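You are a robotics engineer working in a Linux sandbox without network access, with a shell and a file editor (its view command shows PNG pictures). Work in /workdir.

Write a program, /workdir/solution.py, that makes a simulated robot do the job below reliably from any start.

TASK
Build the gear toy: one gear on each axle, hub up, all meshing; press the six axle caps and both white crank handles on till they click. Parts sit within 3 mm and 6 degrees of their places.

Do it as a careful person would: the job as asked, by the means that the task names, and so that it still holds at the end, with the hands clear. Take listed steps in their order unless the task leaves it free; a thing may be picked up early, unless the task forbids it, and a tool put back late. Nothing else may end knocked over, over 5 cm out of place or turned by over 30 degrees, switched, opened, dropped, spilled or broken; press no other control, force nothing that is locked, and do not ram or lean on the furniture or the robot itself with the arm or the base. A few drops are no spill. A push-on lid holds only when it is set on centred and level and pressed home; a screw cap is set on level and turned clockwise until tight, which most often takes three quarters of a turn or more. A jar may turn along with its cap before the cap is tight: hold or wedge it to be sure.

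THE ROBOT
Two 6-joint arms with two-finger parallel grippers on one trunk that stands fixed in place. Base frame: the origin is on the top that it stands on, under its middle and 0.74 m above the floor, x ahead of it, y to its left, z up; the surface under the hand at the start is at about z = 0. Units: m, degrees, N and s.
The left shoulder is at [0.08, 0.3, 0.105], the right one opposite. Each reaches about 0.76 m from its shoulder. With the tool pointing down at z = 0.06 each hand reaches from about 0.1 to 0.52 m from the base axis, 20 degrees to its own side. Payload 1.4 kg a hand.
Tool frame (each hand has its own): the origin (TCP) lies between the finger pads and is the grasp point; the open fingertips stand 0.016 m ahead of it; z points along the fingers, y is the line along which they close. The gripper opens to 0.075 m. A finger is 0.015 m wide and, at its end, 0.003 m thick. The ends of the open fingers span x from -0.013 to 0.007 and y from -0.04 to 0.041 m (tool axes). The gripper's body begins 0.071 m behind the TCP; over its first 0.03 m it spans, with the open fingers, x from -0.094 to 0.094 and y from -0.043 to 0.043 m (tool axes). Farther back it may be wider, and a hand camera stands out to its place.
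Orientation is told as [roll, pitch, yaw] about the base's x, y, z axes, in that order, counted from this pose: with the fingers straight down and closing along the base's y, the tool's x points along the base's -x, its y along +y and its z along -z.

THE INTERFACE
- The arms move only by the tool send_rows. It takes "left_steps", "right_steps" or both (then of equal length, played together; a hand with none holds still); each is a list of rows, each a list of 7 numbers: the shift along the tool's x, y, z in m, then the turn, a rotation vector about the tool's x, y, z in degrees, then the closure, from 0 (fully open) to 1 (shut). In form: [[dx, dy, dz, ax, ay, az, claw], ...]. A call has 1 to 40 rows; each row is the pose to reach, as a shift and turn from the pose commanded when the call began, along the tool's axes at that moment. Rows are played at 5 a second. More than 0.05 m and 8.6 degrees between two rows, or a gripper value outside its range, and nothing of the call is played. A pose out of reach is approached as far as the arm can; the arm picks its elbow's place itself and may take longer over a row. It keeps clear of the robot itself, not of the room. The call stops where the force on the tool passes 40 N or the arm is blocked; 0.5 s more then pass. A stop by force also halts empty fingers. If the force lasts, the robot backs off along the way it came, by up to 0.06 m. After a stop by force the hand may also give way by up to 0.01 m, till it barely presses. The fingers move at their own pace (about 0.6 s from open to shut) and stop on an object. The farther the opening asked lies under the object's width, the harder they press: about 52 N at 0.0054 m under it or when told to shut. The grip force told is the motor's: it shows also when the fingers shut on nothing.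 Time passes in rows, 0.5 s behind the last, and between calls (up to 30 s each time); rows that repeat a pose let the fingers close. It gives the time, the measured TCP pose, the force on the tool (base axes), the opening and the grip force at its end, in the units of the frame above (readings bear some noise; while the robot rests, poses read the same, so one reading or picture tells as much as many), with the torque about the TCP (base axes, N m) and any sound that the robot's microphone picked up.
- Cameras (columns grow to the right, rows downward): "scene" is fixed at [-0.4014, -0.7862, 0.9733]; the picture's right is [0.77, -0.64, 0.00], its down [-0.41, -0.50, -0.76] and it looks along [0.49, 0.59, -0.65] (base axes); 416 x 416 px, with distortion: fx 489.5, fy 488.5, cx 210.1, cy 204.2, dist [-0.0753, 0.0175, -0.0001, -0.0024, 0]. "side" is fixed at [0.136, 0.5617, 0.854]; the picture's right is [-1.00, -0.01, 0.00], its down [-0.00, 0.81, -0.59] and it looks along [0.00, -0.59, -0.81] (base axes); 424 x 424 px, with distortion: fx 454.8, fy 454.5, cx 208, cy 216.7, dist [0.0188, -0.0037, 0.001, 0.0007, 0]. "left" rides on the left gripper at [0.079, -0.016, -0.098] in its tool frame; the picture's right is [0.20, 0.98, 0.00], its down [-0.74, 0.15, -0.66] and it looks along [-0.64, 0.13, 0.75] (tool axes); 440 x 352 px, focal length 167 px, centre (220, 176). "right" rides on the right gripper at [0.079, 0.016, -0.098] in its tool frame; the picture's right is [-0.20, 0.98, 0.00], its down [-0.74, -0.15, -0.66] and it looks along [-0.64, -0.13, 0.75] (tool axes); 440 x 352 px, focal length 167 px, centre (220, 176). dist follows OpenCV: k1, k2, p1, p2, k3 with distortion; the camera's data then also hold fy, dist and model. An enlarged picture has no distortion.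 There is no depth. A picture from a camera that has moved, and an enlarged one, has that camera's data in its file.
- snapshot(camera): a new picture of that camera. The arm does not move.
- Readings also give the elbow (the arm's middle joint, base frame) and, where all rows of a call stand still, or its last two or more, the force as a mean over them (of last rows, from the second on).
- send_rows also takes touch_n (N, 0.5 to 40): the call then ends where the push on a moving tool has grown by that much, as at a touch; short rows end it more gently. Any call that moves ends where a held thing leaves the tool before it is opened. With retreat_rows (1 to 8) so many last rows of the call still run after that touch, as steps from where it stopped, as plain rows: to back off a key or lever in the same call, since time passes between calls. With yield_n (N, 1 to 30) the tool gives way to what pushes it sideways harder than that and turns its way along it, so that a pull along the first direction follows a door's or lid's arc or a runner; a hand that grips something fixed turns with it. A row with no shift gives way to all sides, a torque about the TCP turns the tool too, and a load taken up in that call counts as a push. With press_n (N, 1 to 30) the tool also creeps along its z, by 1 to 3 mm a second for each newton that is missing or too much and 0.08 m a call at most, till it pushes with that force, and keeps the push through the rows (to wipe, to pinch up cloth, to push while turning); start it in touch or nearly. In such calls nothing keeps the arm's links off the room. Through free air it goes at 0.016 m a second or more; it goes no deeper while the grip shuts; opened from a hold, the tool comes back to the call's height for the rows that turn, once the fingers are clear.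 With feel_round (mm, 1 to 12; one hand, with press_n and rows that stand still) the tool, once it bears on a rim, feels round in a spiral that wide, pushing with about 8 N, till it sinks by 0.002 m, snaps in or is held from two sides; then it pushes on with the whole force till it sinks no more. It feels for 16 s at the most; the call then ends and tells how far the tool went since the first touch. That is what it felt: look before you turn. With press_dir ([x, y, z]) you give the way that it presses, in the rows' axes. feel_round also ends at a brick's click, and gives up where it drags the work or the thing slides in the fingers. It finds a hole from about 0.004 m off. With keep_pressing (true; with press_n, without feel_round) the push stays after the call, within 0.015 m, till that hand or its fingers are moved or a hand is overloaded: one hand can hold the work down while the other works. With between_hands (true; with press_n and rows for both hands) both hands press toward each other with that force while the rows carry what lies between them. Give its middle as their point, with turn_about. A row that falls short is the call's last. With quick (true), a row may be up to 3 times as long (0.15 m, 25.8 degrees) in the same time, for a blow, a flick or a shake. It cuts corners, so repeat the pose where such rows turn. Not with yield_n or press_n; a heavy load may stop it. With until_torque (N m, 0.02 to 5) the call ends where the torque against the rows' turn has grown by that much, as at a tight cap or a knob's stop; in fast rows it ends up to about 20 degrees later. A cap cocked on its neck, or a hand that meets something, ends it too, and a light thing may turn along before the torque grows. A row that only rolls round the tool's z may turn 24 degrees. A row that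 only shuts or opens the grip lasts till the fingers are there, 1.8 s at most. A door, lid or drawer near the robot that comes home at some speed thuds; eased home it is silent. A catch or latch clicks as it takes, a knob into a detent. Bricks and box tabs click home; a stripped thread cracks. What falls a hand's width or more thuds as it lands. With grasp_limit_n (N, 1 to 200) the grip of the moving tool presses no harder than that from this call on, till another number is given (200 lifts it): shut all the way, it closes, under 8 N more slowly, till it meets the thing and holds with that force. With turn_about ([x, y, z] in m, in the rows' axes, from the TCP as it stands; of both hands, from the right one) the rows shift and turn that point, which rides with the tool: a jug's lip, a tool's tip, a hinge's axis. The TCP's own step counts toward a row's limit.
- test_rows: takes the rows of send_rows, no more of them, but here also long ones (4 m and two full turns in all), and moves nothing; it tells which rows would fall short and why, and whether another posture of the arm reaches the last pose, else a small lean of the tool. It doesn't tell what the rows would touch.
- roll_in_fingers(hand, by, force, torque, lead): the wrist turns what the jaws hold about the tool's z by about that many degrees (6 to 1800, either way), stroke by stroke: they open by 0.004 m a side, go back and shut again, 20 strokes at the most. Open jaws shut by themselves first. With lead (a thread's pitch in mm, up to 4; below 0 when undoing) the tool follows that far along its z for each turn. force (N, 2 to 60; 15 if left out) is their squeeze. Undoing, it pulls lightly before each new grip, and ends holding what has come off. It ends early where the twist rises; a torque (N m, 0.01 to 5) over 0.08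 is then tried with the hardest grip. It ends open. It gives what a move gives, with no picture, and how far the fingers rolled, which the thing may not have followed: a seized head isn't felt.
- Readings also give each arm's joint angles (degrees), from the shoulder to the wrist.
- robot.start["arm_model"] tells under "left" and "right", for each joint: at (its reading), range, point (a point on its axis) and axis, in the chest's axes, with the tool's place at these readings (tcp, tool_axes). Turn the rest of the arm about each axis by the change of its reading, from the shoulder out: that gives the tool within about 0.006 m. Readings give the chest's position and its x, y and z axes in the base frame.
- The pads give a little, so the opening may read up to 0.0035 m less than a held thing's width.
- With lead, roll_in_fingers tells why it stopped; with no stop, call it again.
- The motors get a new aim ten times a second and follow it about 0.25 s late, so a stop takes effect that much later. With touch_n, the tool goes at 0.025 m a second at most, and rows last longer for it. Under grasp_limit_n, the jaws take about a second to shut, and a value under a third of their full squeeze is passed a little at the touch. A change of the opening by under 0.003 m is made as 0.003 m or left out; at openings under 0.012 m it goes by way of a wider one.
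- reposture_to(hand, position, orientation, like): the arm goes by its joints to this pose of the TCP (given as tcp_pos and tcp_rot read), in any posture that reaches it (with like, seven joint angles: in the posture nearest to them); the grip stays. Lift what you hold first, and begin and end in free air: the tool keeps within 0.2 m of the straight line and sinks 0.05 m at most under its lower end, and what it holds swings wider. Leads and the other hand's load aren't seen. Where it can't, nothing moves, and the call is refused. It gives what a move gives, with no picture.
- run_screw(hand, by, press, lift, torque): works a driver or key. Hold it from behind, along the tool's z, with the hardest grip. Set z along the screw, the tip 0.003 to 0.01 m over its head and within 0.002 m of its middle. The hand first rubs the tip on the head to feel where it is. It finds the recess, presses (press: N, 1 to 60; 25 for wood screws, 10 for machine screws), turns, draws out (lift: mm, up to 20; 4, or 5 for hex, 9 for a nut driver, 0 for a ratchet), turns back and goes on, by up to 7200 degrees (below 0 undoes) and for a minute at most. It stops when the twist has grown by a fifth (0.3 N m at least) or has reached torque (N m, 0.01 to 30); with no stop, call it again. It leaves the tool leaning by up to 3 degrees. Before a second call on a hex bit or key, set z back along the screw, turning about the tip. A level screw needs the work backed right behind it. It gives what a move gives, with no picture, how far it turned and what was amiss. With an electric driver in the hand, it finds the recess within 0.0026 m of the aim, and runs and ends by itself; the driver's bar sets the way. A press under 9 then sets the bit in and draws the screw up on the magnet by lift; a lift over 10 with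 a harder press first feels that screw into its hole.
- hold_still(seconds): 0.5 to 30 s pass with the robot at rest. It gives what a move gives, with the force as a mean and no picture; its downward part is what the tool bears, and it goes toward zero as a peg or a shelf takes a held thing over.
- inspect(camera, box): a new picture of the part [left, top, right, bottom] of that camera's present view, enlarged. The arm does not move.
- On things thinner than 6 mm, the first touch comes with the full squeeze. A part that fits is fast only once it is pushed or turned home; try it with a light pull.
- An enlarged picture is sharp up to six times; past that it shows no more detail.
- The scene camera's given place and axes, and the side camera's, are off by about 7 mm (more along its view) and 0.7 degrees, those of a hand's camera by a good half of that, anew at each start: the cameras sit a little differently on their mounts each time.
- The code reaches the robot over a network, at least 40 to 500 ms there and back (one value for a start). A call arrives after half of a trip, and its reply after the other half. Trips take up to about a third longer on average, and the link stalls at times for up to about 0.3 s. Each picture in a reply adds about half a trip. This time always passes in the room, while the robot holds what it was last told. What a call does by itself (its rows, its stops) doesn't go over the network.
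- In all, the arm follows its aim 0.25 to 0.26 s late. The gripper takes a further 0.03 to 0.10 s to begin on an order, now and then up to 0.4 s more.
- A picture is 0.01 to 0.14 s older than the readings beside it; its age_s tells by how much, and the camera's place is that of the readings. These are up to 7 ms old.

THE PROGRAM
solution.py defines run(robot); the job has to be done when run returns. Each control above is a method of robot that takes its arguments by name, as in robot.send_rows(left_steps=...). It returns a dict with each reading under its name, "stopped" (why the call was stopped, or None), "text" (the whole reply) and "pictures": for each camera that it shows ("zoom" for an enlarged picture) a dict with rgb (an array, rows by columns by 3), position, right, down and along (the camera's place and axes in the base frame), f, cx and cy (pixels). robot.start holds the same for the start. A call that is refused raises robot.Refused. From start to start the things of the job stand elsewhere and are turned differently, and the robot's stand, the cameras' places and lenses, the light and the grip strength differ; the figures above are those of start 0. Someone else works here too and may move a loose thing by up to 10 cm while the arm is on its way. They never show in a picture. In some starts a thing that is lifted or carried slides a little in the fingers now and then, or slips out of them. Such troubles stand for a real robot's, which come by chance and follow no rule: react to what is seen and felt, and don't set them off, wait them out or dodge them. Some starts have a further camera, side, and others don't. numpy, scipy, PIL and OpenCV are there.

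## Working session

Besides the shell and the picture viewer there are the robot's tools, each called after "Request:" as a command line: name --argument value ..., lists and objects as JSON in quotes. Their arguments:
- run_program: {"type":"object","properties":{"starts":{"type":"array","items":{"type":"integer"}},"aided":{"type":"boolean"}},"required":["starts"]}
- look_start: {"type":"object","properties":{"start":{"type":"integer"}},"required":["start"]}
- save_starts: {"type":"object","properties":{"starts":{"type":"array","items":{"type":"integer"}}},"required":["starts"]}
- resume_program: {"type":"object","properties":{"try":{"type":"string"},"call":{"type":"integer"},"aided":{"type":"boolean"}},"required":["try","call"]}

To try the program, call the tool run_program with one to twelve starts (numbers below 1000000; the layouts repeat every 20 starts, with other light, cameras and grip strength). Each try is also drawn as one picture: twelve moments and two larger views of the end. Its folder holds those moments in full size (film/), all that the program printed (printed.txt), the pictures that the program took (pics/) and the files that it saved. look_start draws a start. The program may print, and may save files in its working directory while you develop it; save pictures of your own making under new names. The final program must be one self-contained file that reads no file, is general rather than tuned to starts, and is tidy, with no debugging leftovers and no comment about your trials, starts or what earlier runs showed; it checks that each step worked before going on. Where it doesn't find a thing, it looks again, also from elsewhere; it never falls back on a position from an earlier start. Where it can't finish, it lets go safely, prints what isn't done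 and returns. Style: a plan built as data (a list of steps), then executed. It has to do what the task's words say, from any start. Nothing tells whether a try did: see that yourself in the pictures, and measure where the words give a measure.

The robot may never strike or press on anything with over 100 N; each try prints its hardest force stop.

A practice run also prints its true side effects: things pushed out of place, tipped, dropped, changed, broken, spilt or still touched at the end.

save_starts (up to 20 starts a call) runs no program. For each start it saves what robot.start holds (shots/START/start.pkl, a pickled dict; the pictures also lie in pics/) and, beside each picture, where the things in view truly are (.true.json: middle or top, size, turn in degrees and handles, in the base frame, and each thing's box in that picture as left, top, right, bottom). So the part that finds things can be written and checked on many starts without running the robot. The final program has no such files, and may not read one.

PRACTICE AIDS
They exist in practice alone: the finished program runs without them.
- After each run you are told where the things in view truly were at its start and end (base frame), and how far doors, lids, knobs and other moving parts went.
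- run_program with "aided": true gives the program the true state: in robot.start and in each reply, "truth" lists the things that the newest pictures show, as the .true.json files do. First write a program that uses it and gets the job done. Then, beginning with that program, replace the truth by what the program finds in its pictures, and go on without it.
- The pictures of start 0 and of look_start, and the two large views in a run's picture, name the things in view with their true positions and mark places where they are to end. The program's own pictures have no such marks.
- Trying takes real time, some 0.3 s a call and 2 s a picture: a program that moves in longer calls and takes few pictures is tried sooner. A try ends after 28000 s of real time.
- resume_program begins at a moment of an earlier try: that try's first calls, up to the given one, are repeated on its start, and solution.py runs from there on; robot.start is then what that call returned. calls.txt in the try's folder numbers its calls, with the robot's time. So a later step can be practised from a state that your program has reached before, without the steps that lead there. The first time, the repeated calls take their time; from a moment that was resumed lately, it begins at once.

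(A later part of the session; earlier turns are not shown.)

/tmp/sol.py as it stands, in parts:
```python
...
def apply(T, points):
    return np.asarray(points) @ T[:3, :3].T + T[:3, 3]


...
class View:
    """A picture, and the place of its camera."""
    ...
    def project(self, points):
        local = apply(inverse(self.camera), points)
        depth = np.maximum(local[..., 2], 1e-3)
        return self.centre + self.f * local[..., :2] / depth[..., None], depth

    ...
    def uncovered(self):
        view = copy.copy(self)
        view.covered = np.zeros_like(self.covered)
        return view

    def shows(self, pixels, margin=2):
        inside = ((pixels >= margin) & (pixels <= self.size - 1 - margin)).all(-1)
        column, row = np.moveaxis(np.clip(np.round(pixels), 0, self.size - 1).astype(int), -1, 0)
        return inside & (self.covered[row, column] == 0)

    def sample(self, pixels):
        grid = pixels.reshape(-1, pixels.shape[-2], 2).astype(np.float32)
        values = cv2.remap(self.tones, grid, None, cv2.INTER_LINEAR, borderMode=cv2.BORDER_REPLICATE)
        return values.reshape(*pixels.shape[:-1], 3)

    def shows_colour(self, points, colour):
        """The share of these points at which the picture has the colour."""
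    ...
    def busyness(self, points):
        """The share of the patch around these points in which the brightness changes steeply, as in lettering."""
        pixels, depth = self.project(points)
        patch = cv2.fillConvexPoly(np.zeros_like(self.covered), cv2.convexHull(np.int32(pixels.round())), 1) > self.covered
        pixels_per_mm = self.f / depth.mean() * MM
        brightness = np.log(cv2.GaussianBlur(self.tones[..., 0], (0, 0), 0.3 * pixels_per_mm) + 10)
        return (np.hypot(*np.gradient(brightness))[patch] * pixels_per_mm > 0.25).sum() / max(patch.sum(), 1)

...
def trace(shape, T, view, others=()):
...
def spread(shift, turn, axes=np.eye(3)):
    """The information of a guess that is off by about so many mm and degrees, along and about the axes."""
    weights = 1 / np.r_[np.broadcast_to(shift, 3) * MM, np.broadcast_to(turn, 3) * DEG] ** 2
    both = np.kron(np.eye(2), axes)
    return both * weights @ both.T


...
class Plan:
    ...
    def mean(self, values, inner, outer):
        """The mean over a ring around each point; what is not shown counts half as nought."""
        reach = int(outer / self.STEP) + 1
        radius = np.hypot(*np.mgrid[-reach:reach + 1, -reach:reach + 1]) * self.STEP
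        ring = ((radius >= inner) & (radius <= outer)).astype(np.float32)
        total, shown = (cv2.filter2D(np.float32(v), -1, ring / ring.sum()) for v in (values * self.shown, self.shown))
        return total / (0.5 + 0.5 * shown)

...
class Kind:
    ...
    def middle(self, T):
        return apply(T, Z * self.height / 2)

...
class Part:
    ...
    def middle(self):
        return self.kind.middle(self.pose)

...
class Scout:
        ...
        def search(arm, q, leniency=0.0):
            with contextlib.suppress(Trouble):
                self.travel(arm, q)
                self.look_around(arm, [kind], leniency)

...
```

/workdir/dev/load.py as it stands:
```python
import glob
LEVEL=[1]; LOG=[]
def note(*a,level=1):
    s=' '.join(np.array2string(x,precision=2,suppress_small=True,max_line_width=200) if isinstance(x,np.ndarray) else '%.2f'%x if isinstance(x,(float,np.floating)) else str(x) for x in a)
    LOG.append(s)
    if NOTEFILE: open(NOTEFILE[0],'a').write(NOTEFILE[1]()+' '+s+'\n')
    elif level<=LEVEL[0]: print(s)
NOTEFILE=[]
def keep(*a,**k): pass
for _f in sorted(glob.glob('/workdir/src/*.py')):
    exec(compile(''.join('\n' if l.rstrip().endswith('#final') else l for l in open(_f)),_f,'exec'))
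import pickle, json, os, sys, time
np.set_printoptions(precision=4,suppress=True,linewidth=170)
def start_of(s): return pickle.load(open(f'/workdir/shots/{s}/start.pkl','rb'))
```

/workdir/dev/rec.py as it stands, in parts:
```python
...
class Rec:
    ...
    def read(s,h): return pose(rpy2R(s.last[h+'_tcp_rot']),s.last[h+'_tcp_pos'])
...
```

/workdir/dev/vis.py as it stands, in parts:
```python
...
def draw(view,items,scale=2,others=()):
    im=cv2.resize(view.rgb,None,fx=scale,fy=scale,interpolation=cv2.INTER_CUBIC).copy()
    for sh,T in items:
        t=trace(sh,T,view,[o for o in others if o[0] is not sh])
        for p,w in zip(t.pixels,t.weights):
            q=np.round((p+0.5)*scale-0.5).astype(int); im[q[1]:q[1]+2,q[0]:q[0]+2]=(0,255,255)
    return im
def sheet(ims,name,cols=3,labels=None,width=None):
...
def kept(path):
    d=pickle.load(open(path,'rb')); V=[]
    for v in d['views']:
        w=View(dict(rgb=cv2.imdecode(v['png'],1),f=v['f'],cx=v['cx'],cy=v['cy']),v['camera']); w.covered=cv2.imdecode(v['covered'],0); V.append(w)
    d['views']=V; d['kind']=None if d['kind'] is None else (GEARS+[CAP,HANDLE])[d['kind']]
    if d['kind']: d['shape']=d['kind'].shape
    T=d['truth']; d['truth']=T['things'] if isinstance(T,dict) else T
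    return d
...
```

```bash
cd /workdir/runs; grep "found axle cap" 016_start1/notes.txt; echo; grep "found axle cap" 016_start5/notes.txt; awk '$1>=697 && $1<=1685' 016_start5/notes.txt | grep -v "settle\|  base\|  load\|press \|line up" | cut -c1-200 | head -70
```

```text
 114    86 found axle cap [193.3  -74.07  16.1 ] [0. 0. 1.]
 116    86 found axle cap [240.38 -32.01  20.76] [-0.01 -0.01  1.  ]
 119    86 found axle cap [205.58 -31.27  16.21] [ 0. -0.  1.]
 121    86 found axle cap [136.19  10.08  10.04] [ 0. -0.  1.]
 222   132 found axle cap [212.37 258.83  16.77] [ 0.01 -0.01  1.  ]
1308   891 found axle cap [136.77 215.7    5.19] [0.03 0.06 1.  ]
1346   920 found axle cap [137.5  216.32   7.64] [ 0.02 -0.01  1.  ]

 115   108 found axle cap [ 238.83 -134.51   21.88] [-0.01  0.01  1.  ]
 117   108 found axle cap [195.37  -4.15  17.41] [ 0.01 -0.    1.  ]
 125   108 found axle cap [111.02  88.43   7.73] [ 0.01 -0.01  1.  ]
 132   118 found axle cap [ 198.68 -194.68   18.91] [-0.    0.01  1.  ]
 231   173 found axle cap [184.19 192.86  17.59] [ 0.01 -0.01  1.  ]
1296  1116 found axle cap [481.16 143.81  11.41] [0.69 0.01 0.72]
1576  1305 found axle cap [ 138.59 -116.2    -3.13] [ 0.3   0.15 -0.94]
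1621  1374 found axle cap [203.8   99.05  20.62] [ 0.67  0.64 -0.39]
 699   766 MOUNTED axle cap at axle 5 1
 707   769   examine axle cap 0.52 0.39 [ 475.38 -115.07    4.83] [0.3  0.06 0.95] False
 711   769   examine axle cap 0.40 0.35 [502.41 154.26   7.3 ] [-0.27  0.02  0.96] False
 725   778   examine axle cap 0.33 0.16 [358.01 115.19  39.28] [0.22 0.98 0.01] False
 728   778   examine axle cap 0.32 0.09 [353.06 116.01  49.53] [ 0.26  0.97 -0.02] False
 730   778   examine axle cap 0.37 0.14 [381.85 108.28  38.23] [-0.87 -0.37 -0.33] False
 732   778   examine axle cap 0.38 0.09 [365.67 128.24  29.25] [-0.01  0.99 -0.11] False
 734   778   examine axle cap 0.33 0.16 [358.28 115.28  39.  ] [0.21 0.98 0.02] False
 742   789   examine axle cap 0.38 0.27 [ 458.33 -104.62   21.91] [ 0.48 -0.16  0.86] False
 751   796   examine axle cap 0.40 0.03 [ 159.77 -124.44   -4.04] [-1.    0.01 -0.1 ] False
 753   796   examine axle cap 0.30 0.17 [463.23 142.56  25.02] [-0.77  0.38 -0.51] False
 756   796   examine axle cap 0.34 0.22 [346.88 100.57  60.73] [-0.76 -0.35 -0.55] False
 758   796   examine axle cap 0.39 0.15 [487.8  144.41  11.96] [ 0.54 -0.43  0.72] False
 766   804   examine axle cap 0.30 0.12 [285.96 120.76  25.52] [ 0.26 -0.54  0.8 ] False
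 771   804   examine axle cap 0.35 0.10 [281.59 111.3   22.76] [ 0.55 -0.38  0.75] False
 773   804   examine axle cap 0.33 0.14 [293.88 109.55   4.76] [ 0.49 -0.49  0.72] False
 775   804   examine axle cap 0.30 0.05 [331.67 127.5   23.42] [-0.02  0.9  -0.44] False
 785   814   examine axle cap 0.34 0.16 [-34.11 -78.74   2.03] [-0.9   0.44  0.02] False
 788   814   examine axle cap 0.30 0.12 [292.05 109.76  14.39] [ 0.12 -0.67  0.73] False
 790   814   examine axle cap 0.36 0.05 [265.43  99.81  32.2 ] [ 0.74 -0.09  0.67] False
 794   814   examine axle cap 0.32 0.07 [270.02  99.4   28.28] [ 0.66 -0.06  0.74] False
 807   827   examine axle cap 0.37 0.24 [480.47 144.91  18.44] [ 0.58 -0.49  0.65] False
 810   827   examine axle cap 0.40 0.24 [492.2  158.66  16.84] [ 0.33 -0.5   0.8 ] False
 815   827   examine axle cap 0.40 0.25 [488.76 160.18  20.77] [ 0.33 -0.52  0.78] False
 817   827   examine axle cap 0.38 0.11 [462.74 329.38  14.47] [-0.79 -0.06 -0.61] False
 819   827   examine axle cap 0.39 0.21 [490.98 159.26  18.19] [ 0.34 -0.51  0.79] False
 821   827   examine axle cap 0.35 0.08 [392.46 443.49   1.95] [ 0.92 -0.38 -0.01] False
 823   827   examine axle cap 0.38 0.13 [461.55 328.67  16.18] [-0.79 -0.06 -0.61] False
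 825   827   examine axle cap 0.35 0.09 [391.46 440.68   5.13] [ 0.92 -0.38 -0.01] False
 839   844   examine axle cap 0.47 0.32 [472.29 143.52  20.33] [ 0.51 -0.39  0.77] False
 841   844   examine axle cap 0.38 0.24 [477.92 166.89  25.23] [ 0.3  -0.38  0.88] False
 843   844   examine axle cap 0.42 0.20 [494.96 156.81  11.46] [ 0.5  -0.34  0.79] False
 845   844   examine axle cap 0.59 0.19 [492.41 132.96   3.02] [ 0.52 -0.37  0.77] True
 847   844   examine axle cap 0.40 0.19 [492.52 158.33  13.48] [ 0.52 -0.37  0.77] False
 849   844   examine axle cap 0.34 0.07 [472.08 167.49  18.83] [ 0.7  -0.01  0.71] False
 858   854   examine axle cap 0.38 0.04 [450.36 348.53  14.93] [ 0.03  1.   -0.07] False
 860   854   examine axle cap 0.42 0.02 [692.48 134.25   5.81] [ 0.65 -0.02  0.76] False
 863   854   examine axle cap 0.39 0.13 [456.88 348.45  13.76] [ 0.03  1.   -0.07] False
 873   862   examine axle cap 0.41 0.03 [689.82 254.64   8.86] [ 0.6  -0.01  0.8 ] False
 884   873   examine axle cap 0.33 0.23 [370.53  91.44  55.07] [-0.52 -0.68 -0.51] False
 887   873   examine axle cap 0.33 0.23 [370.83  91.68  54.47] [-0.53 -0.69 -0.49] False
 889   873   examine axle cap 0.25 0.12 [329.09  95.41  51.04] [-0.46 -0.82 -0.33] False
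 892   873   examine axle cap 0.30 0.17 [365.57  86.19  62.07] [-0.56 -0.67 -0.49] False
 894   873   examine axle cap 0.47 0.06 [354.89 126.55  12.85] [-0.01 -0.82 -0.57] False
 896   873   examine axle cap 0.45 0.08 [346.15 120.88  21.03] [-0.01 -0.82 -0.57] False
 904   884   examine axle cap 0.37 0.18 [ 344.34 -126.93   40.02] [-0.84 -0.44 -0.31] False
 906   884   examine axle cap 0.36 0.05 [ 408.02 -121.53   35.77] [0.64 0.04 0.76] False
 914   891   examine axle cap 0.30 0.06 [267.01 -85.44  10.69] [-0.96  0.01 -0.28] False
 931   903   examine axle cap 0.29 0.09 [ 323.39 -196.92   44.84] [ 0.19 -0.98 -0.02] False
 966   928   examine axle cap 0.39 0.39 [ 186.76 -382.32   36.3 ] [ 0.98  0.01 -0.18] False
 969   928   examine axle cap 0.36 0.23 [ 173.48 -410.26   13.87] [ 0.98 -0.   -0.18] False
 971   928   examine axle cap 0.38 0.24 [ 176.73 -406.15   28.68] [ 0.98 -0.01 -0.18] False
 984   937   examine axle cap 0.40 0.04 [ 690.03 -182.17    9.98] [0.6  0.02 0.8 ] False
 992   943   examine axle cap 0.28 0.17 [ 206.62 -623.49    1.51] [-0.52  0.76 -0.4 ] False
 994   943   examine axle cap 0.34 0.20 [ 342.69 -486.86   11.44] [ 0.57  0.81 -0.17] False
 996   943   examine axle cap 0.35 0.30 [ 463.13 -413.59   17.36] [-0.83  0.   -0.56] False
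 998   943   examine axle cap 0.34 0.24 [ 343.05 -487.43    9.89] [ 0.57  0.8  -0.17] False
1000   943   examine axle cap 0.40 0.06 [ 693.15 -236.39    6.79] [0.61 0.02 0.79] False
1009   950   examine axle cap 0.34 0.27 [ 459.72 -413.74   21.97] [-0.84  0.01 -0.54] False
1018   956   examine axle cap 0.32 0.13 [ 465.   -413.42   10.98] [-0.    0.93 -0.36] False
1020   956   examine axle cap 0.40 0.04 [ 694.77 -190.15    7.43] [0.63 0.01 0.77] False
1022   956   examine axle cap 0.41 0.05 [695.42 -29.48   6.  ] [0.63 0.02 0.77] False
1030   963   examine axle cap 0.30 0.23 [ 185.6  -382.5    29.11] [ 1.   -0.02 -0.08] False
1033   963   examine axle cap 0.35 0.24 [ 174.99 -407.08   22.58] [ 0.99 -0.01 -0.16] False
1058   982   examine axle cap 0.34 0.15 [ 323.91 -194.88   37.51] [ 0.25 -0.97 -0.07] False
1080   996   examine axle cap 0.36 0.07 [268.4  -24.33   7.69] [-0.93 -0.   -0.36] False
1089  1002   examine axle cap 0.30 0.07 [ 266.48 -175.55   32.48] [0.67 0.07 0.74] False
1091  1002   examine axle cap 0.36 0.04 [ 257.29 -101.78   40.8 ] [0.79 0.01 0.62] False
1123  1034   examine axle cap 0.40 0.27 [477.53 138.71  17.28] [-0.58  0.65 -0.48] False
1126  1034   examine axle cap 0.32 0.12 [385.28 100.61  49.34] [-0.92 -0.08 -0.37] False
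```

```bash
cd /workdir/dev; cat > t52.py <<'E'
from vis import *
ims=[];L=[]
for run,near in (('016_start1',(0.137,0.215)),('016_start5',(0.136,-0.118)),('016_start12',(0.128,-0.003)),('016_start12',(0.135,-0.138))):
    n=0
    for f in sorted(glob.glob(f'/workdir/runs/{run}/kept/*.pkl')):
        b=os.path.basename(f)[:-4]
        if not b[5:].startswith(('examine','none')): continue
        d=pickle.load(open(f,'rb'))
        if d['kind']!=6 or np.linalg.norm(d['T'][:2,3]-near)>0.025: continue
        d=kept(f); v=d['views'][0]; fo=fit(CAP.shape,d['T'],[v],spread(6,15),(3,))
        n+=1
        if n>6: break
        ims.append(draw(v,[(CAP.shape,d['T'])])); L.append(f'{run[9:]} {b} {fo.share:.2f}')
sheet(ims,'a',5,L,width=330)
E
python t52.py
```

```text
(no output)
```

View /workdir/view/a.png

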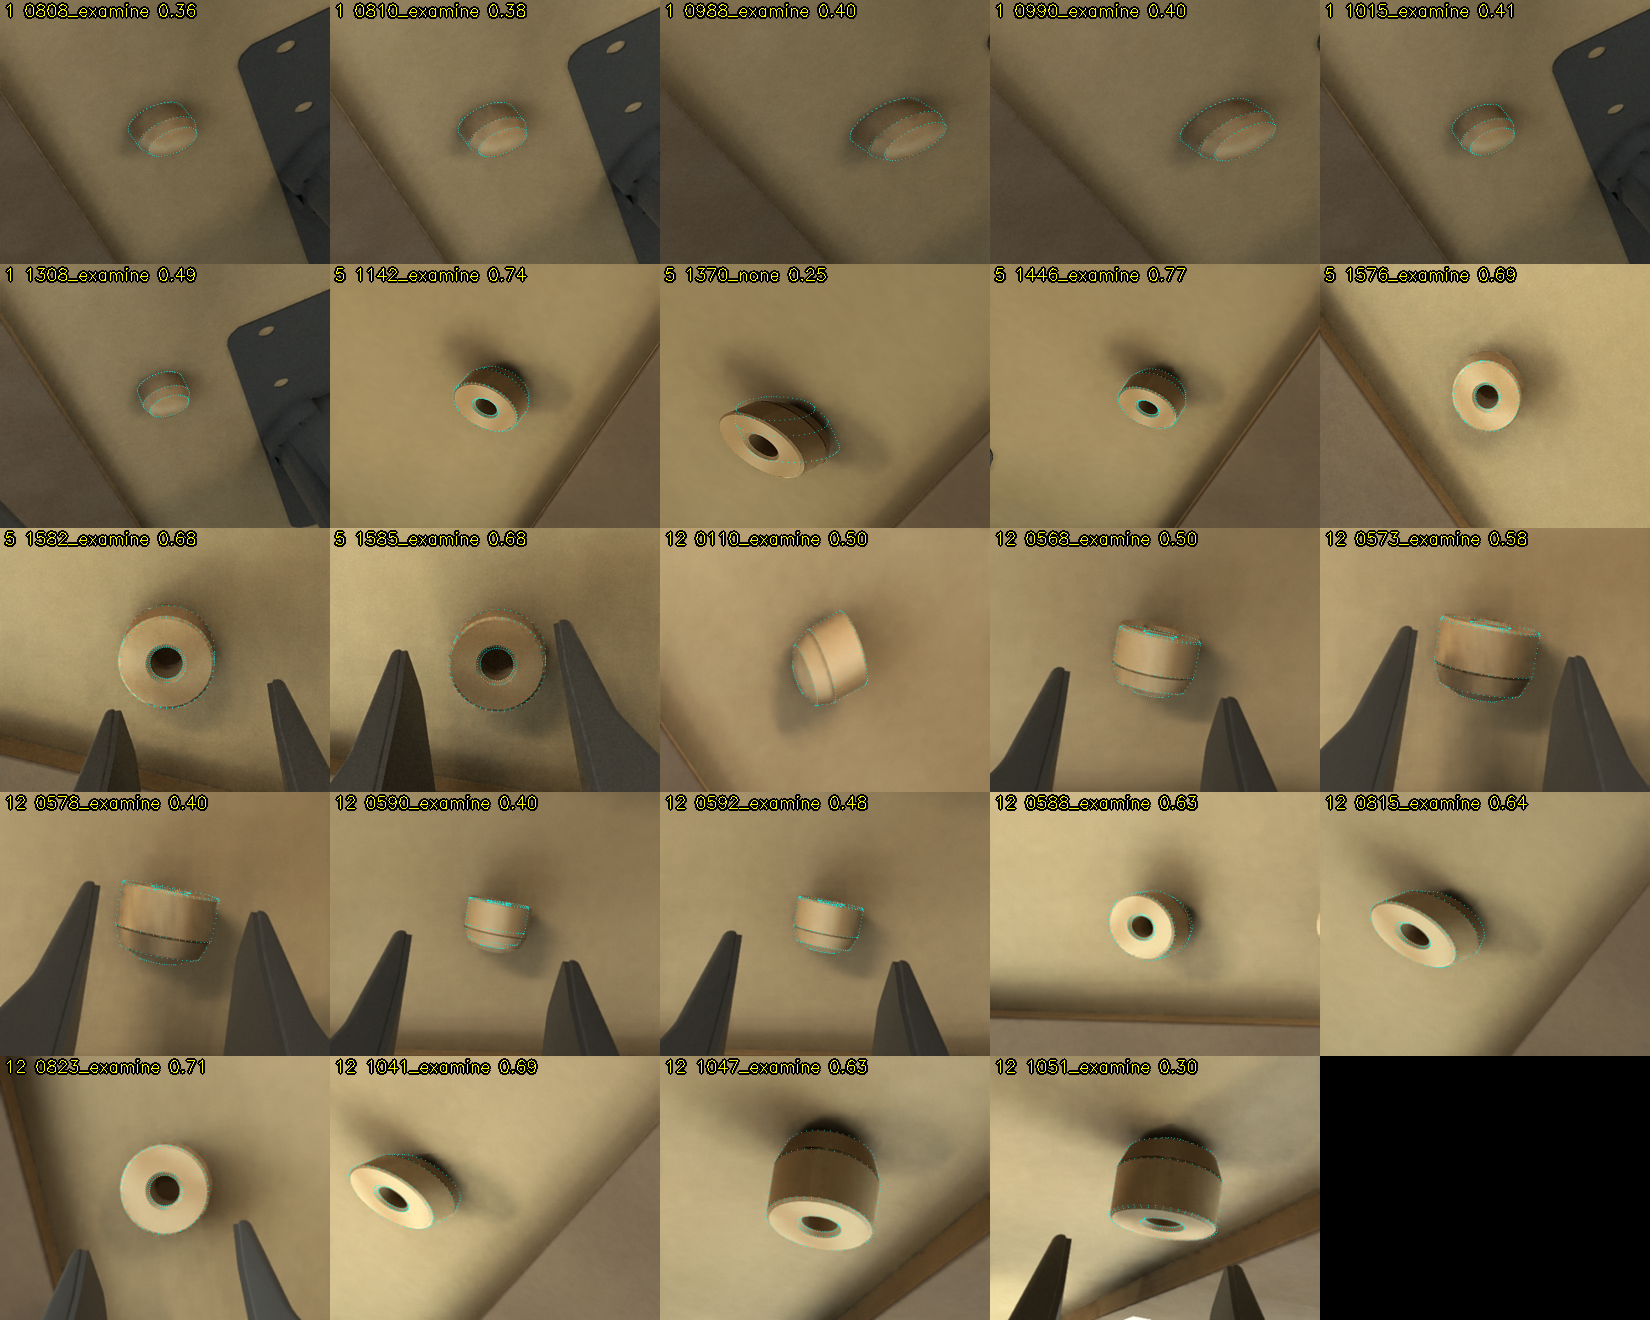

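```bash
cd /workdir/dev; cat t42.py; python - <<'E'
import pickle
d=pickle.load(open('/workdir/runs/016_start5/kept/1142_examine.pkl','rb'))
T=d['truth']; T=T['things'] if isinstance(T,dict) else T
print(T[:3])
E
grep -n "^ *1142 \|^ *1446 " ../runs/016_start5/notes.txt;  grep -n "^ *0*815 \|^ *823 \|^ *578 \|^ *1051 " ../runs/016_start12/notes.txt
```

```text
from vis import *
import re
rows=[]
for run in sorted(glob.glob('/workdir/runs/01[34]_start*')):
    if not os.path.exists(run+'/notes.txt'): continue
    sh={int(l.split()[0]):l for l in open(run+'/notes.txt') if '  examine' in l}
    for f in sorted(glob.glob(run+'/kept/*_examine.pkl')):
        n=int(os.path.basename(f)[:4]); 
        if n not in sh: continue
        d=pickle.load(open(f,'rb'))
        if d['kind']<6: continue
        d=kept(f); k=d['kind']; v=d['views'][0]; T=d['T']
        share=float(re.search(r'(cap|handle) ([0-9.]+)',sh[n]).group(2))
        m=k.middle(T); cands=[np.linalg.norm((np.array(t['centre'])-m)*[1,1,0.5]) for t in (d['truth'] or []) if ('handle' if k is HANDLE else 'cap') in t['name']]
        rows.append(dict(f=f,kind=k.name,share=share,dist=min(cands,default=1),m=m,axis=T[:3,2]))
pickle.dump(rows,open('ex.pkl','wb'))
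for kn in ('axle cap','crank handle'):
    R=[r for r in rows if r['kind']==kn]; d=np.array([r['dist'] for r in R]); s=np.array([r['share'] for r in R])
    print(kn,len(R),'dist hist',np.histogram(d,[0,.005,.01,.015,.02,.03,.05,2])[0])
    print(' true',np.histogram(s[d<.02],np.arange(.3,1.01,.05))[0]); print(' false',np.histogram(s[d>=.02],np.arange(.3,1.01,.05))[0])
[{'name': 'gear toy base', 'centre': [0.34, -0.04, 0.037], 'size': [0.324, 0.136, 0.057], 'yaw': -90.0, 'tilt': 0, 'foot_top_z': [0.009, 0.066]}, {'name': 'toy gear', 'centre': [0.351, 0.07, 0.044], 'size': [0.078, 0.078, 0.026], 'yaw': 67.0, 'tilt': 0, 'foot_top_z': [0.031, 0.057]}, {'name': 'toy gear', 'centre': [0.327, 0.023, 0.044], 'size': [0.038, 0.038, 0.026], 'yaw': -151.0, 'tilt': 0, 'foot_top_z': [0.031, 0.057]}]
544:1142  1043   examine axle cap 0.74 0.68 [ 133.88 -116.37   12.66] [-0.01  0.01 -1.  ] False
644:1446  1212   examine axle cap 0.79 0.75 [ 133.72 -116.55   12.17] [-0.01  0.01 -1.  ] False
378: 578   720   examine axle cap 0.41 0.33 [115.11  -1.12  16.12] [ 0.99 -0.16 -0.04] False
379: 578   720 TROUBLE axle cap at axle 4 the axle cap is no longer where it was
503: 815  1053   examine axle cap 0.69 0.60 [ 127.18 -132.08   12.12] [-0.01  0.02 -1.  ] True
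504: 815  1053 found axle cap [ 127.18 -132.08   12.12] [-0.01  0.02 -1.  ]
505: 815  1053 route axle cap at axle 6 [13.05 12.97] direct [inf inf] from [ 127.18 -132.08   12.12] [-0.01  0.02 -1.  ]
506: 823  1079   examine axle cap 0.71 0.70 [ 129.87 -138.3     5.69] [ 0.16  0.02 -0.99] False
507: 823  1079 TROUBLE axle cap at axle 6 the axle cap is no longer where it was
587:1051  1258   examine axle cap 0.63 0.61 [ 128.42 -135.52   10.6 ] [-0.01 -0.   -1.  ] True
```

```bash
cd /workdir/dev; cat > t53.py <<'E'
from vis import *
import re
rows=[]
for run in sorted(glob.glob('/workdir/runs/01[46]_start*')):
    if not os.path.exists(run+'/notes.txt'): continue
    sh={int(l.split()[0]):l for l in open(run+'/notes.txt') if '  examine' in l}
    for f in sorted(glob.glob(run+'/kept/*_examine.pkl')):
        n=int(os.path.basename(f)[:4]); 
        if n not in sh: continue
        d=pickle.load(open(f,'rb'))
        if d['kind']<6: continue
        k=(GEARS+[CAP,HANDLE])[d['kind']]; T=d['T']; tr=d['truth']; tr=tr['things'] if isinstance(tr,dict) else tr
        share=float(re.search(r'(cap|handle) ([0-9.]+)',sh[n]).group(2))
        m=k.middle(T); cands=[(np.linalg.norm((np.array(t['centre'])-m)*[1,1,0.4]),t) for t in (tr or []) if ('handle' if k is HANDLE else 'cap') in t['name']]
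        dist,t=min(cands,key=lambda c:c[0],default=(1,None))
        rows.append(dict(f=f,kind=k.name,share=share,dist=dist,m=m,axis=T[:3,2],t=t,ok=sh[n].strip().endswith('True')))
pickle.dump(rows,open('ex.pkl','wb'))
for kn in ('axle cap','crank handle'):
    R=[r for r in rows if r['kind']==kn]; d=np.array([r['dist'] for r in R]); s=np.array([r['share'] for r in R])
    print(kn,len(R),'dist hist',np.histogram(d,[0,.005,.01,.015,.02,.03,.05,2])[0])
    print(' true',np.histogram(s[d<.018],np.arange(.25,1.01,.05))[0]); print(' false',np.histogram(s[d>=.018],np.arange(.25,1.01,.05))[0])
E
python t53.py
```

```text
axle cap 1501 dist hist [281 270  83  12  27  34 794]
 true [  0   6   4   5  10  25  34  40  93 142 109  93  73   5   1]
 false [ 18 223 260 179  81  47  19   6   8   5   4   0   1   0   0]
crank handle 1029 dist hist [336 159  56  16   7   7 448]
 true [  0   1   5   6   3   9   9  17  30  66 112 162 122  22   0]
 false [  3  28 163 137  58  23  35   7   6   2   0   2   1   0   0]
```

```bash
cd /workdir/dev; cat > t54.py <<'E'
from vis import *
rows=pickle.load(open('ex.pkl','rb'))
def shrunk(view,scale):
    size=tuple(np.round(view.size*scale).astype(int)); s=size[0]/view.size[0]
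    v=View(dict(rgb=cv2.resize(view.rgb,size,interpolation=cv2.INTER_AREA),f=view.f*s,cx=(view.centre[0]+.5)*s,cy=(view.centre[1]+.5)*size[1]/view.size[1]),view.camera)
    v.covered=cv2.resize(view.covered,size,interpolation=cv2.INTER_NEAREST); return v
def busy2(view,points,edges):
    pixels, depth = view.project(points)
    ppm = view.f / depth.mean() * MM
    patch = cv2.fillConvexPoly(np.zeros_like(view.covered), cv2.convexHull(np.int32(pixels.round())), 1) > view.covered
    m=np.zeros_like(view.covered)
    for p in edges: cv2.circle(m,tuple(int(x) for x in p.round()),int(1.2*ppm+1),1,-1)
    patch&=m==0
    b = np.log(cv2.GaussianBlur(view.tones[..., 0], (0, 0), 0.3 * ppm) + 10)
    return (np.hypot(*np.gradient(b))[patch] * ppm > 0.25).sum() / max(patch.sum(), 1)
for r in rows:
    d=kept(r['f']); k=d['kind']; v=d['views'][0]; T=d['T']
    middle, outline = k.middle(T), apply(T, k.outline)
    r['ppm']=v.f/v.project(middle)[1]*MM; r['grain']=v.grain
    doubt=spread(2,4)
    f0=fit(k.shape,T,[v],doubt,(3,)); r['s1'],r['w1'],r['n1']=f0.share,f0.weakest,f0.support
    for nm,target in (('2',3.0),('3',2.0)):
        v2=shrunk(v,min(1,target/r['ppm'])); f2=fit(k.shape,T,[v2],doubt,(3,2)); r['s'+nm],r['w'+nm],r['n'+nm]=f2.share,f2.weakest,f2.support
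    r['whole']=v.uncovered().shows(v.project(outline)[0]).mean()
    r['busy']=v.busyness(middle+0.7*(outline-middle)); r['busy2']=busy2(v,middle+0.7*(outline-middle),trace(k.shape,T,v).pixels)
    r['col']=v.shows_colour(middle+0.5*(outline-middle),SHADED_WHITE if k is HANDLE else k.colour)
pickle.dump(rows,open('ex2.pkl','wb'))
E
time python t54.py; cat > t55.py <<'E'
from vis import *
import matplotlib; matplotlib.use('Agg')
E
python t55.py 2>&1 | tail -1
```

```text
ModuleNotFoundError: No module named 'matplotlib'
real	1m9.760s
user	1m6.925s
sys	0m2.389s
```

```bash
cd /workdir/dev; cat > t55.py <<'E'
from vis import *
rows=pickle.load(open('ex2.pkl','rb'))
def scatter(R,a,b,xr=(0,1),yr=(0,1)):
    im=np.full((500,500,3),255,'u1')
    for g in np.arange(0,1.01,.1): cv2.line(im,(int(g*499),0),(int(g*499),499),(220,220,220)); cv2.line(im,(0,int(g*499)),(499,int(g*499)),(220,220,220))
    for r in R:
        x=(r[a]-xr[0])/(xr[1]-xr[0]); y=(r[b]-yr[0])/(yr[1]-yr[0])
        c=(255,0,0) if r['dist']>0.018 else (0,0,255) if r['m'][2]>0.045 else (0,160,0)
        cv2.circle(im,(int(x*499),int(499-y*499)),2,c,-1)
    return im
ims=[];L=[]
for kn in ('axle cap','crank handle'):
    R=[r for r in rows if r['kind']==kn and r['whole']>.85 and r['col']>.5]
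    for a,b,yr in (('s1','w1',(0,1)),('s2','w2',(0,1)),('s3','w3',(0,1)),('s2','busy2',(0,.5))):
        ims.append(scatter(R,a,b,yr=yr)); L.append(f'{kn} {a} {b}')
sheet(ims,'a',4,L)
E
python t55.py
```

```text
(no output)
```

View /workdir/view/a.png

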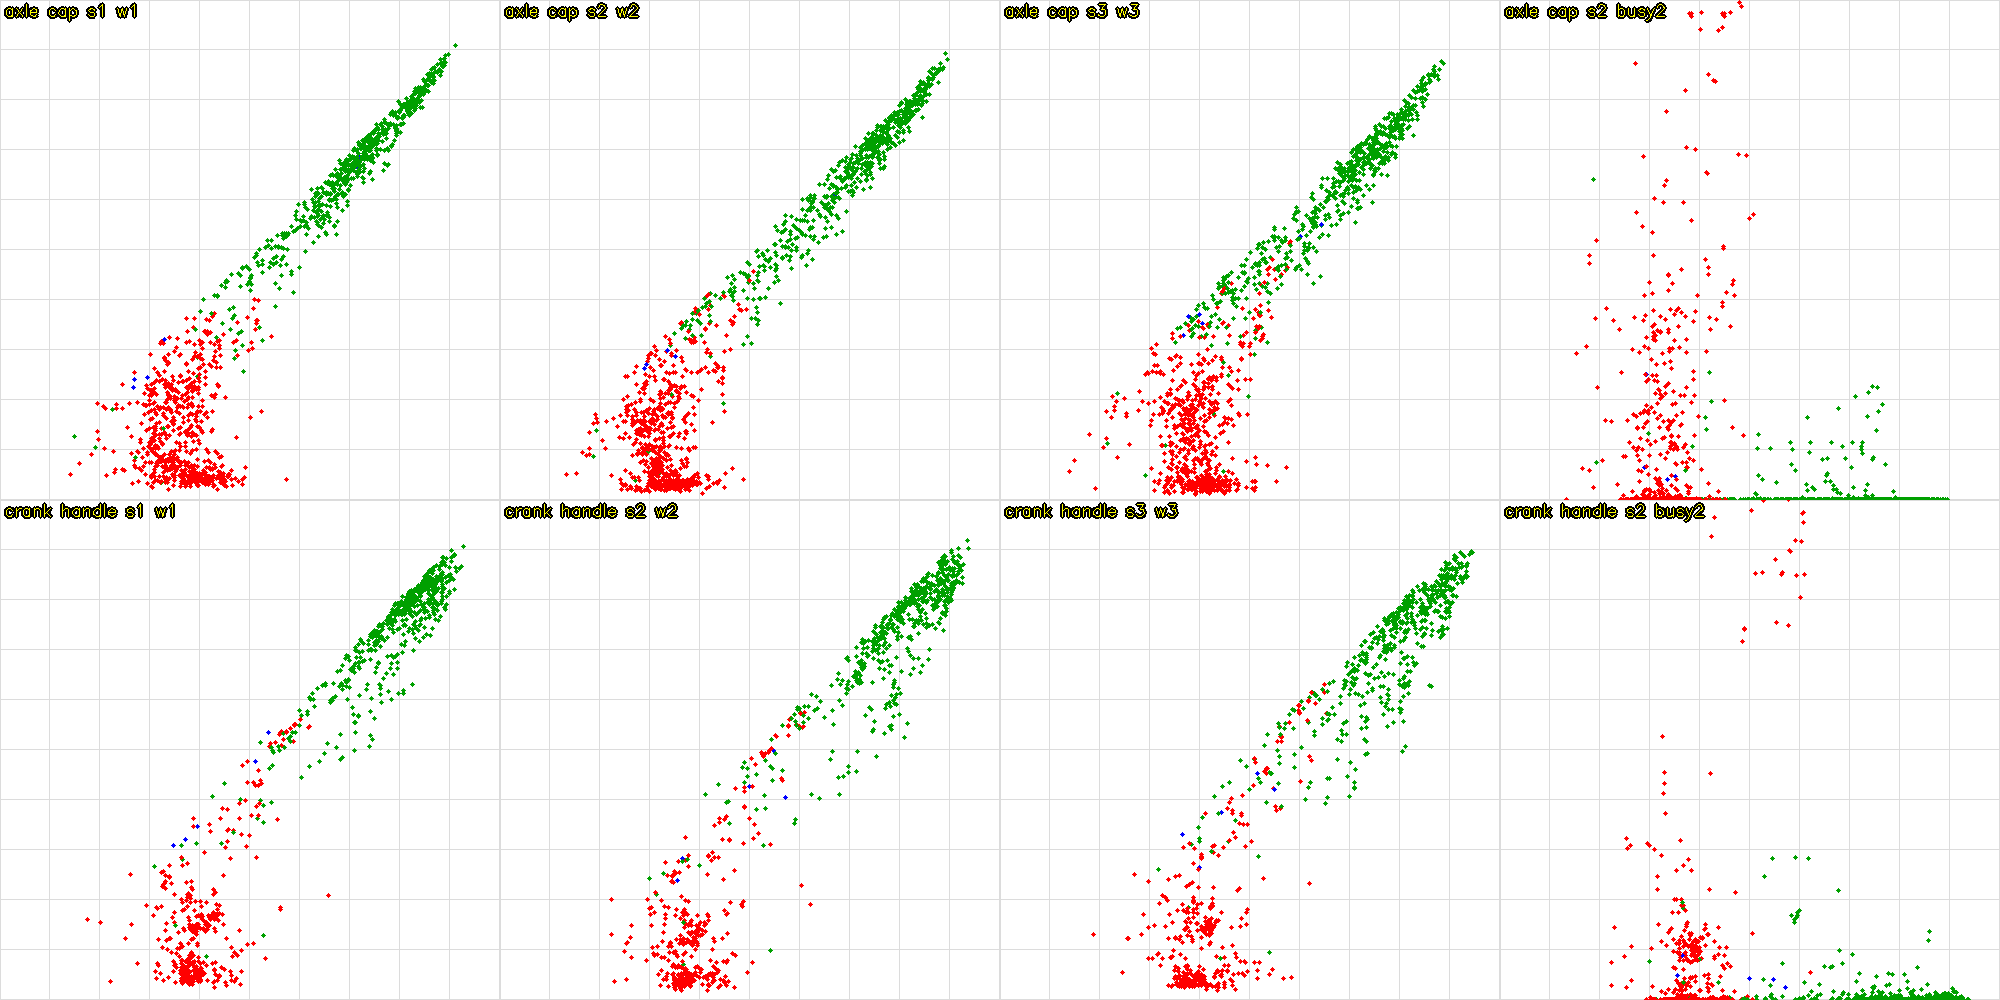

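```bash
cd /workdir/dev; cat > t56.py <<'E'
from vis import *
rows=pickle.load(open('ex2.pkl','rb'))
kn=sys.argv[1]
R=[r for r in rows if r['kind']==kn and r['whole']>.85 and r['col']>.5 and r['busy2']<.2]
F=sorted([r for r in R if r['dist']>.018],key=lambda r:-r['w1'])[:24]
Tr=sorted([r for r in R if r['dist']<=.018 and r['m'][2]<.045],key=lambda r:r['w1'])[:24]
ims=[];L=[]
for r in F+Tr:
    d=kept(r['f']); v=d['views'][0]; im=draw(v,[(d['shape'],d['T'])]); c=(v.project(r['m'])[0]*2).astype(int); h=int(r['ppm']*(40 if kn=='axle cap' else 70))
    im=cv2.getRectSubPix(im,(2*h,2*h),tuple(map(float,c)))
    ims.append(im); L.append('%s %s %.2f %.2f'%(r['f'].split('start')[1].split('/')[0],os.path.basename(r['f'])[:4],r['s1'],r['w1']))
sheet(ims,'a',8,L,width=230)
E
python t56.py "axle cap"
```

```text
(no output)
```

View /workdir/view/a.png

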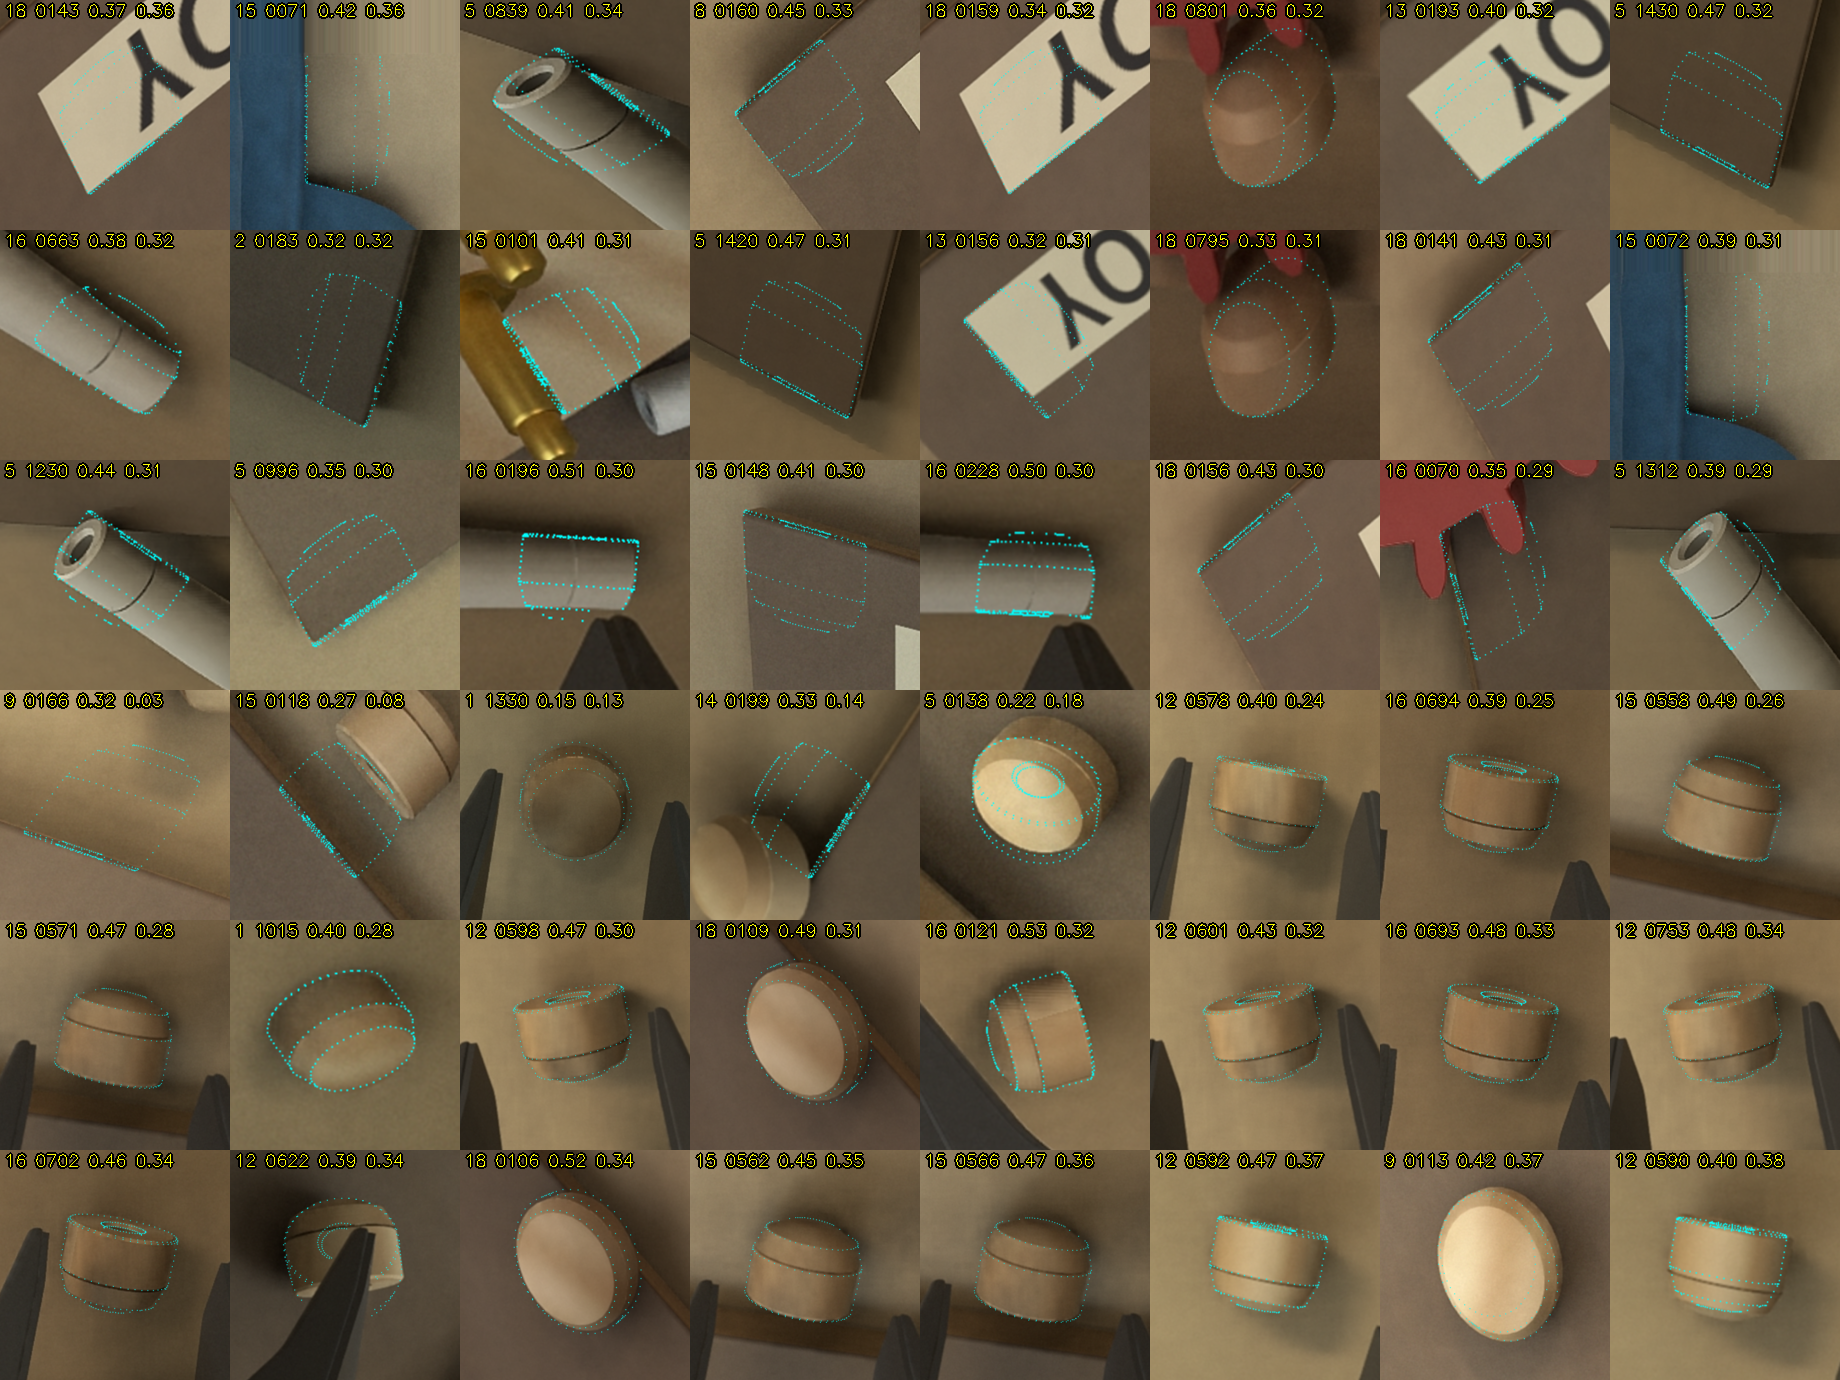

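```bash
cd /workdir/dev; cat > t57.py <<'E'
from vis import *
rows=pickle.load(open('ex2.pkl','rb'))
def enclosure(view,shape,T,middle,sig,fl,rel):
    seen=trace(shape,T,view)
    if len(seen.index)<10: return 0,0
    centre,depth=view.project(middle); ppm=view.f/depth*MM
    s=max(sig*ppm,0.3)
    tones=cv2.GaussianBlur(view.tones,(0,0),s)
    w=copy.copy(view); w.tones=tones
    n=seen.normals; t=n[:,::-1]*[1,-1]; step=max(0.35*ppm,1)
    line=seen.pixels[:,None]+n[:,None]*np.array([-1,0,1])[:,None]*step*0.8
    across=np.linalg.norm(w.sample(line+n[:,None]*step)-w.sample(line-n[:,None]*step),axis=2)**2
    along=np.linalg.norm(w.sample(line+t[:,None]*step)-w.sample(line-t[:,None]*step),axis=2)**2
    floor=(fl*view.grain/np.hypot(s,0.7)+rel*w.sample(line)[...,0])**2
    k=np.arange(len(n)),across.argmax(1)
    a=(across[k]-along[k])/(across[k]+along[k]+floor[k])
    ang=np.arctan2(*(seen.pixels-centre).T)
    out=[]
    for c in np.arange(12)*np.pi/6:
        ww=seen.weights*np.maximum(np.cos(ang-c)-0.5,0)
        if ww.sum()>0.02*seen.weights.sum(): out.append(ww@a/ww.sum())
    return min(out),np.average(a,weights=seen.weights)
R=[r for r in rows if r['whole']>.85 and r['col']>.5 and r['busy2']<.2]
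for r in R:
    d=kept(r['f']); v=d['views'][0]
    for i,p in enumerate([(0.25,1.5,0.015),(0.25,1.5,0.03),(0.4,1.5,0.02),(0.15,1.5,0.02)]):
        r['e%d'%i],r['a%d'%i]=enclosure(v,d['shape'],d['T'],r['m'],*p)
pickle.dump(R,open('ex3.pkl','wb'))
exec(open('t55.py').read().split('ims=[]')[0].split("rb'))")[1])
ims=[];L=[]
for kn in ('axle cap','crank handle'):
    for i in range(4):
        ims.append(scatter([r for r in R if r['kind']==kn],'w1','e%d'%i,yr=(-0.2,0.8+.2))); L.append(f'{kn} w1 e{i} (-.2..1)')
sheet(ims,'a',4,L)
E
time python t57.py
```

```text
real	0m31.166s
user	0m30.825s
sys	0m0.358s
```

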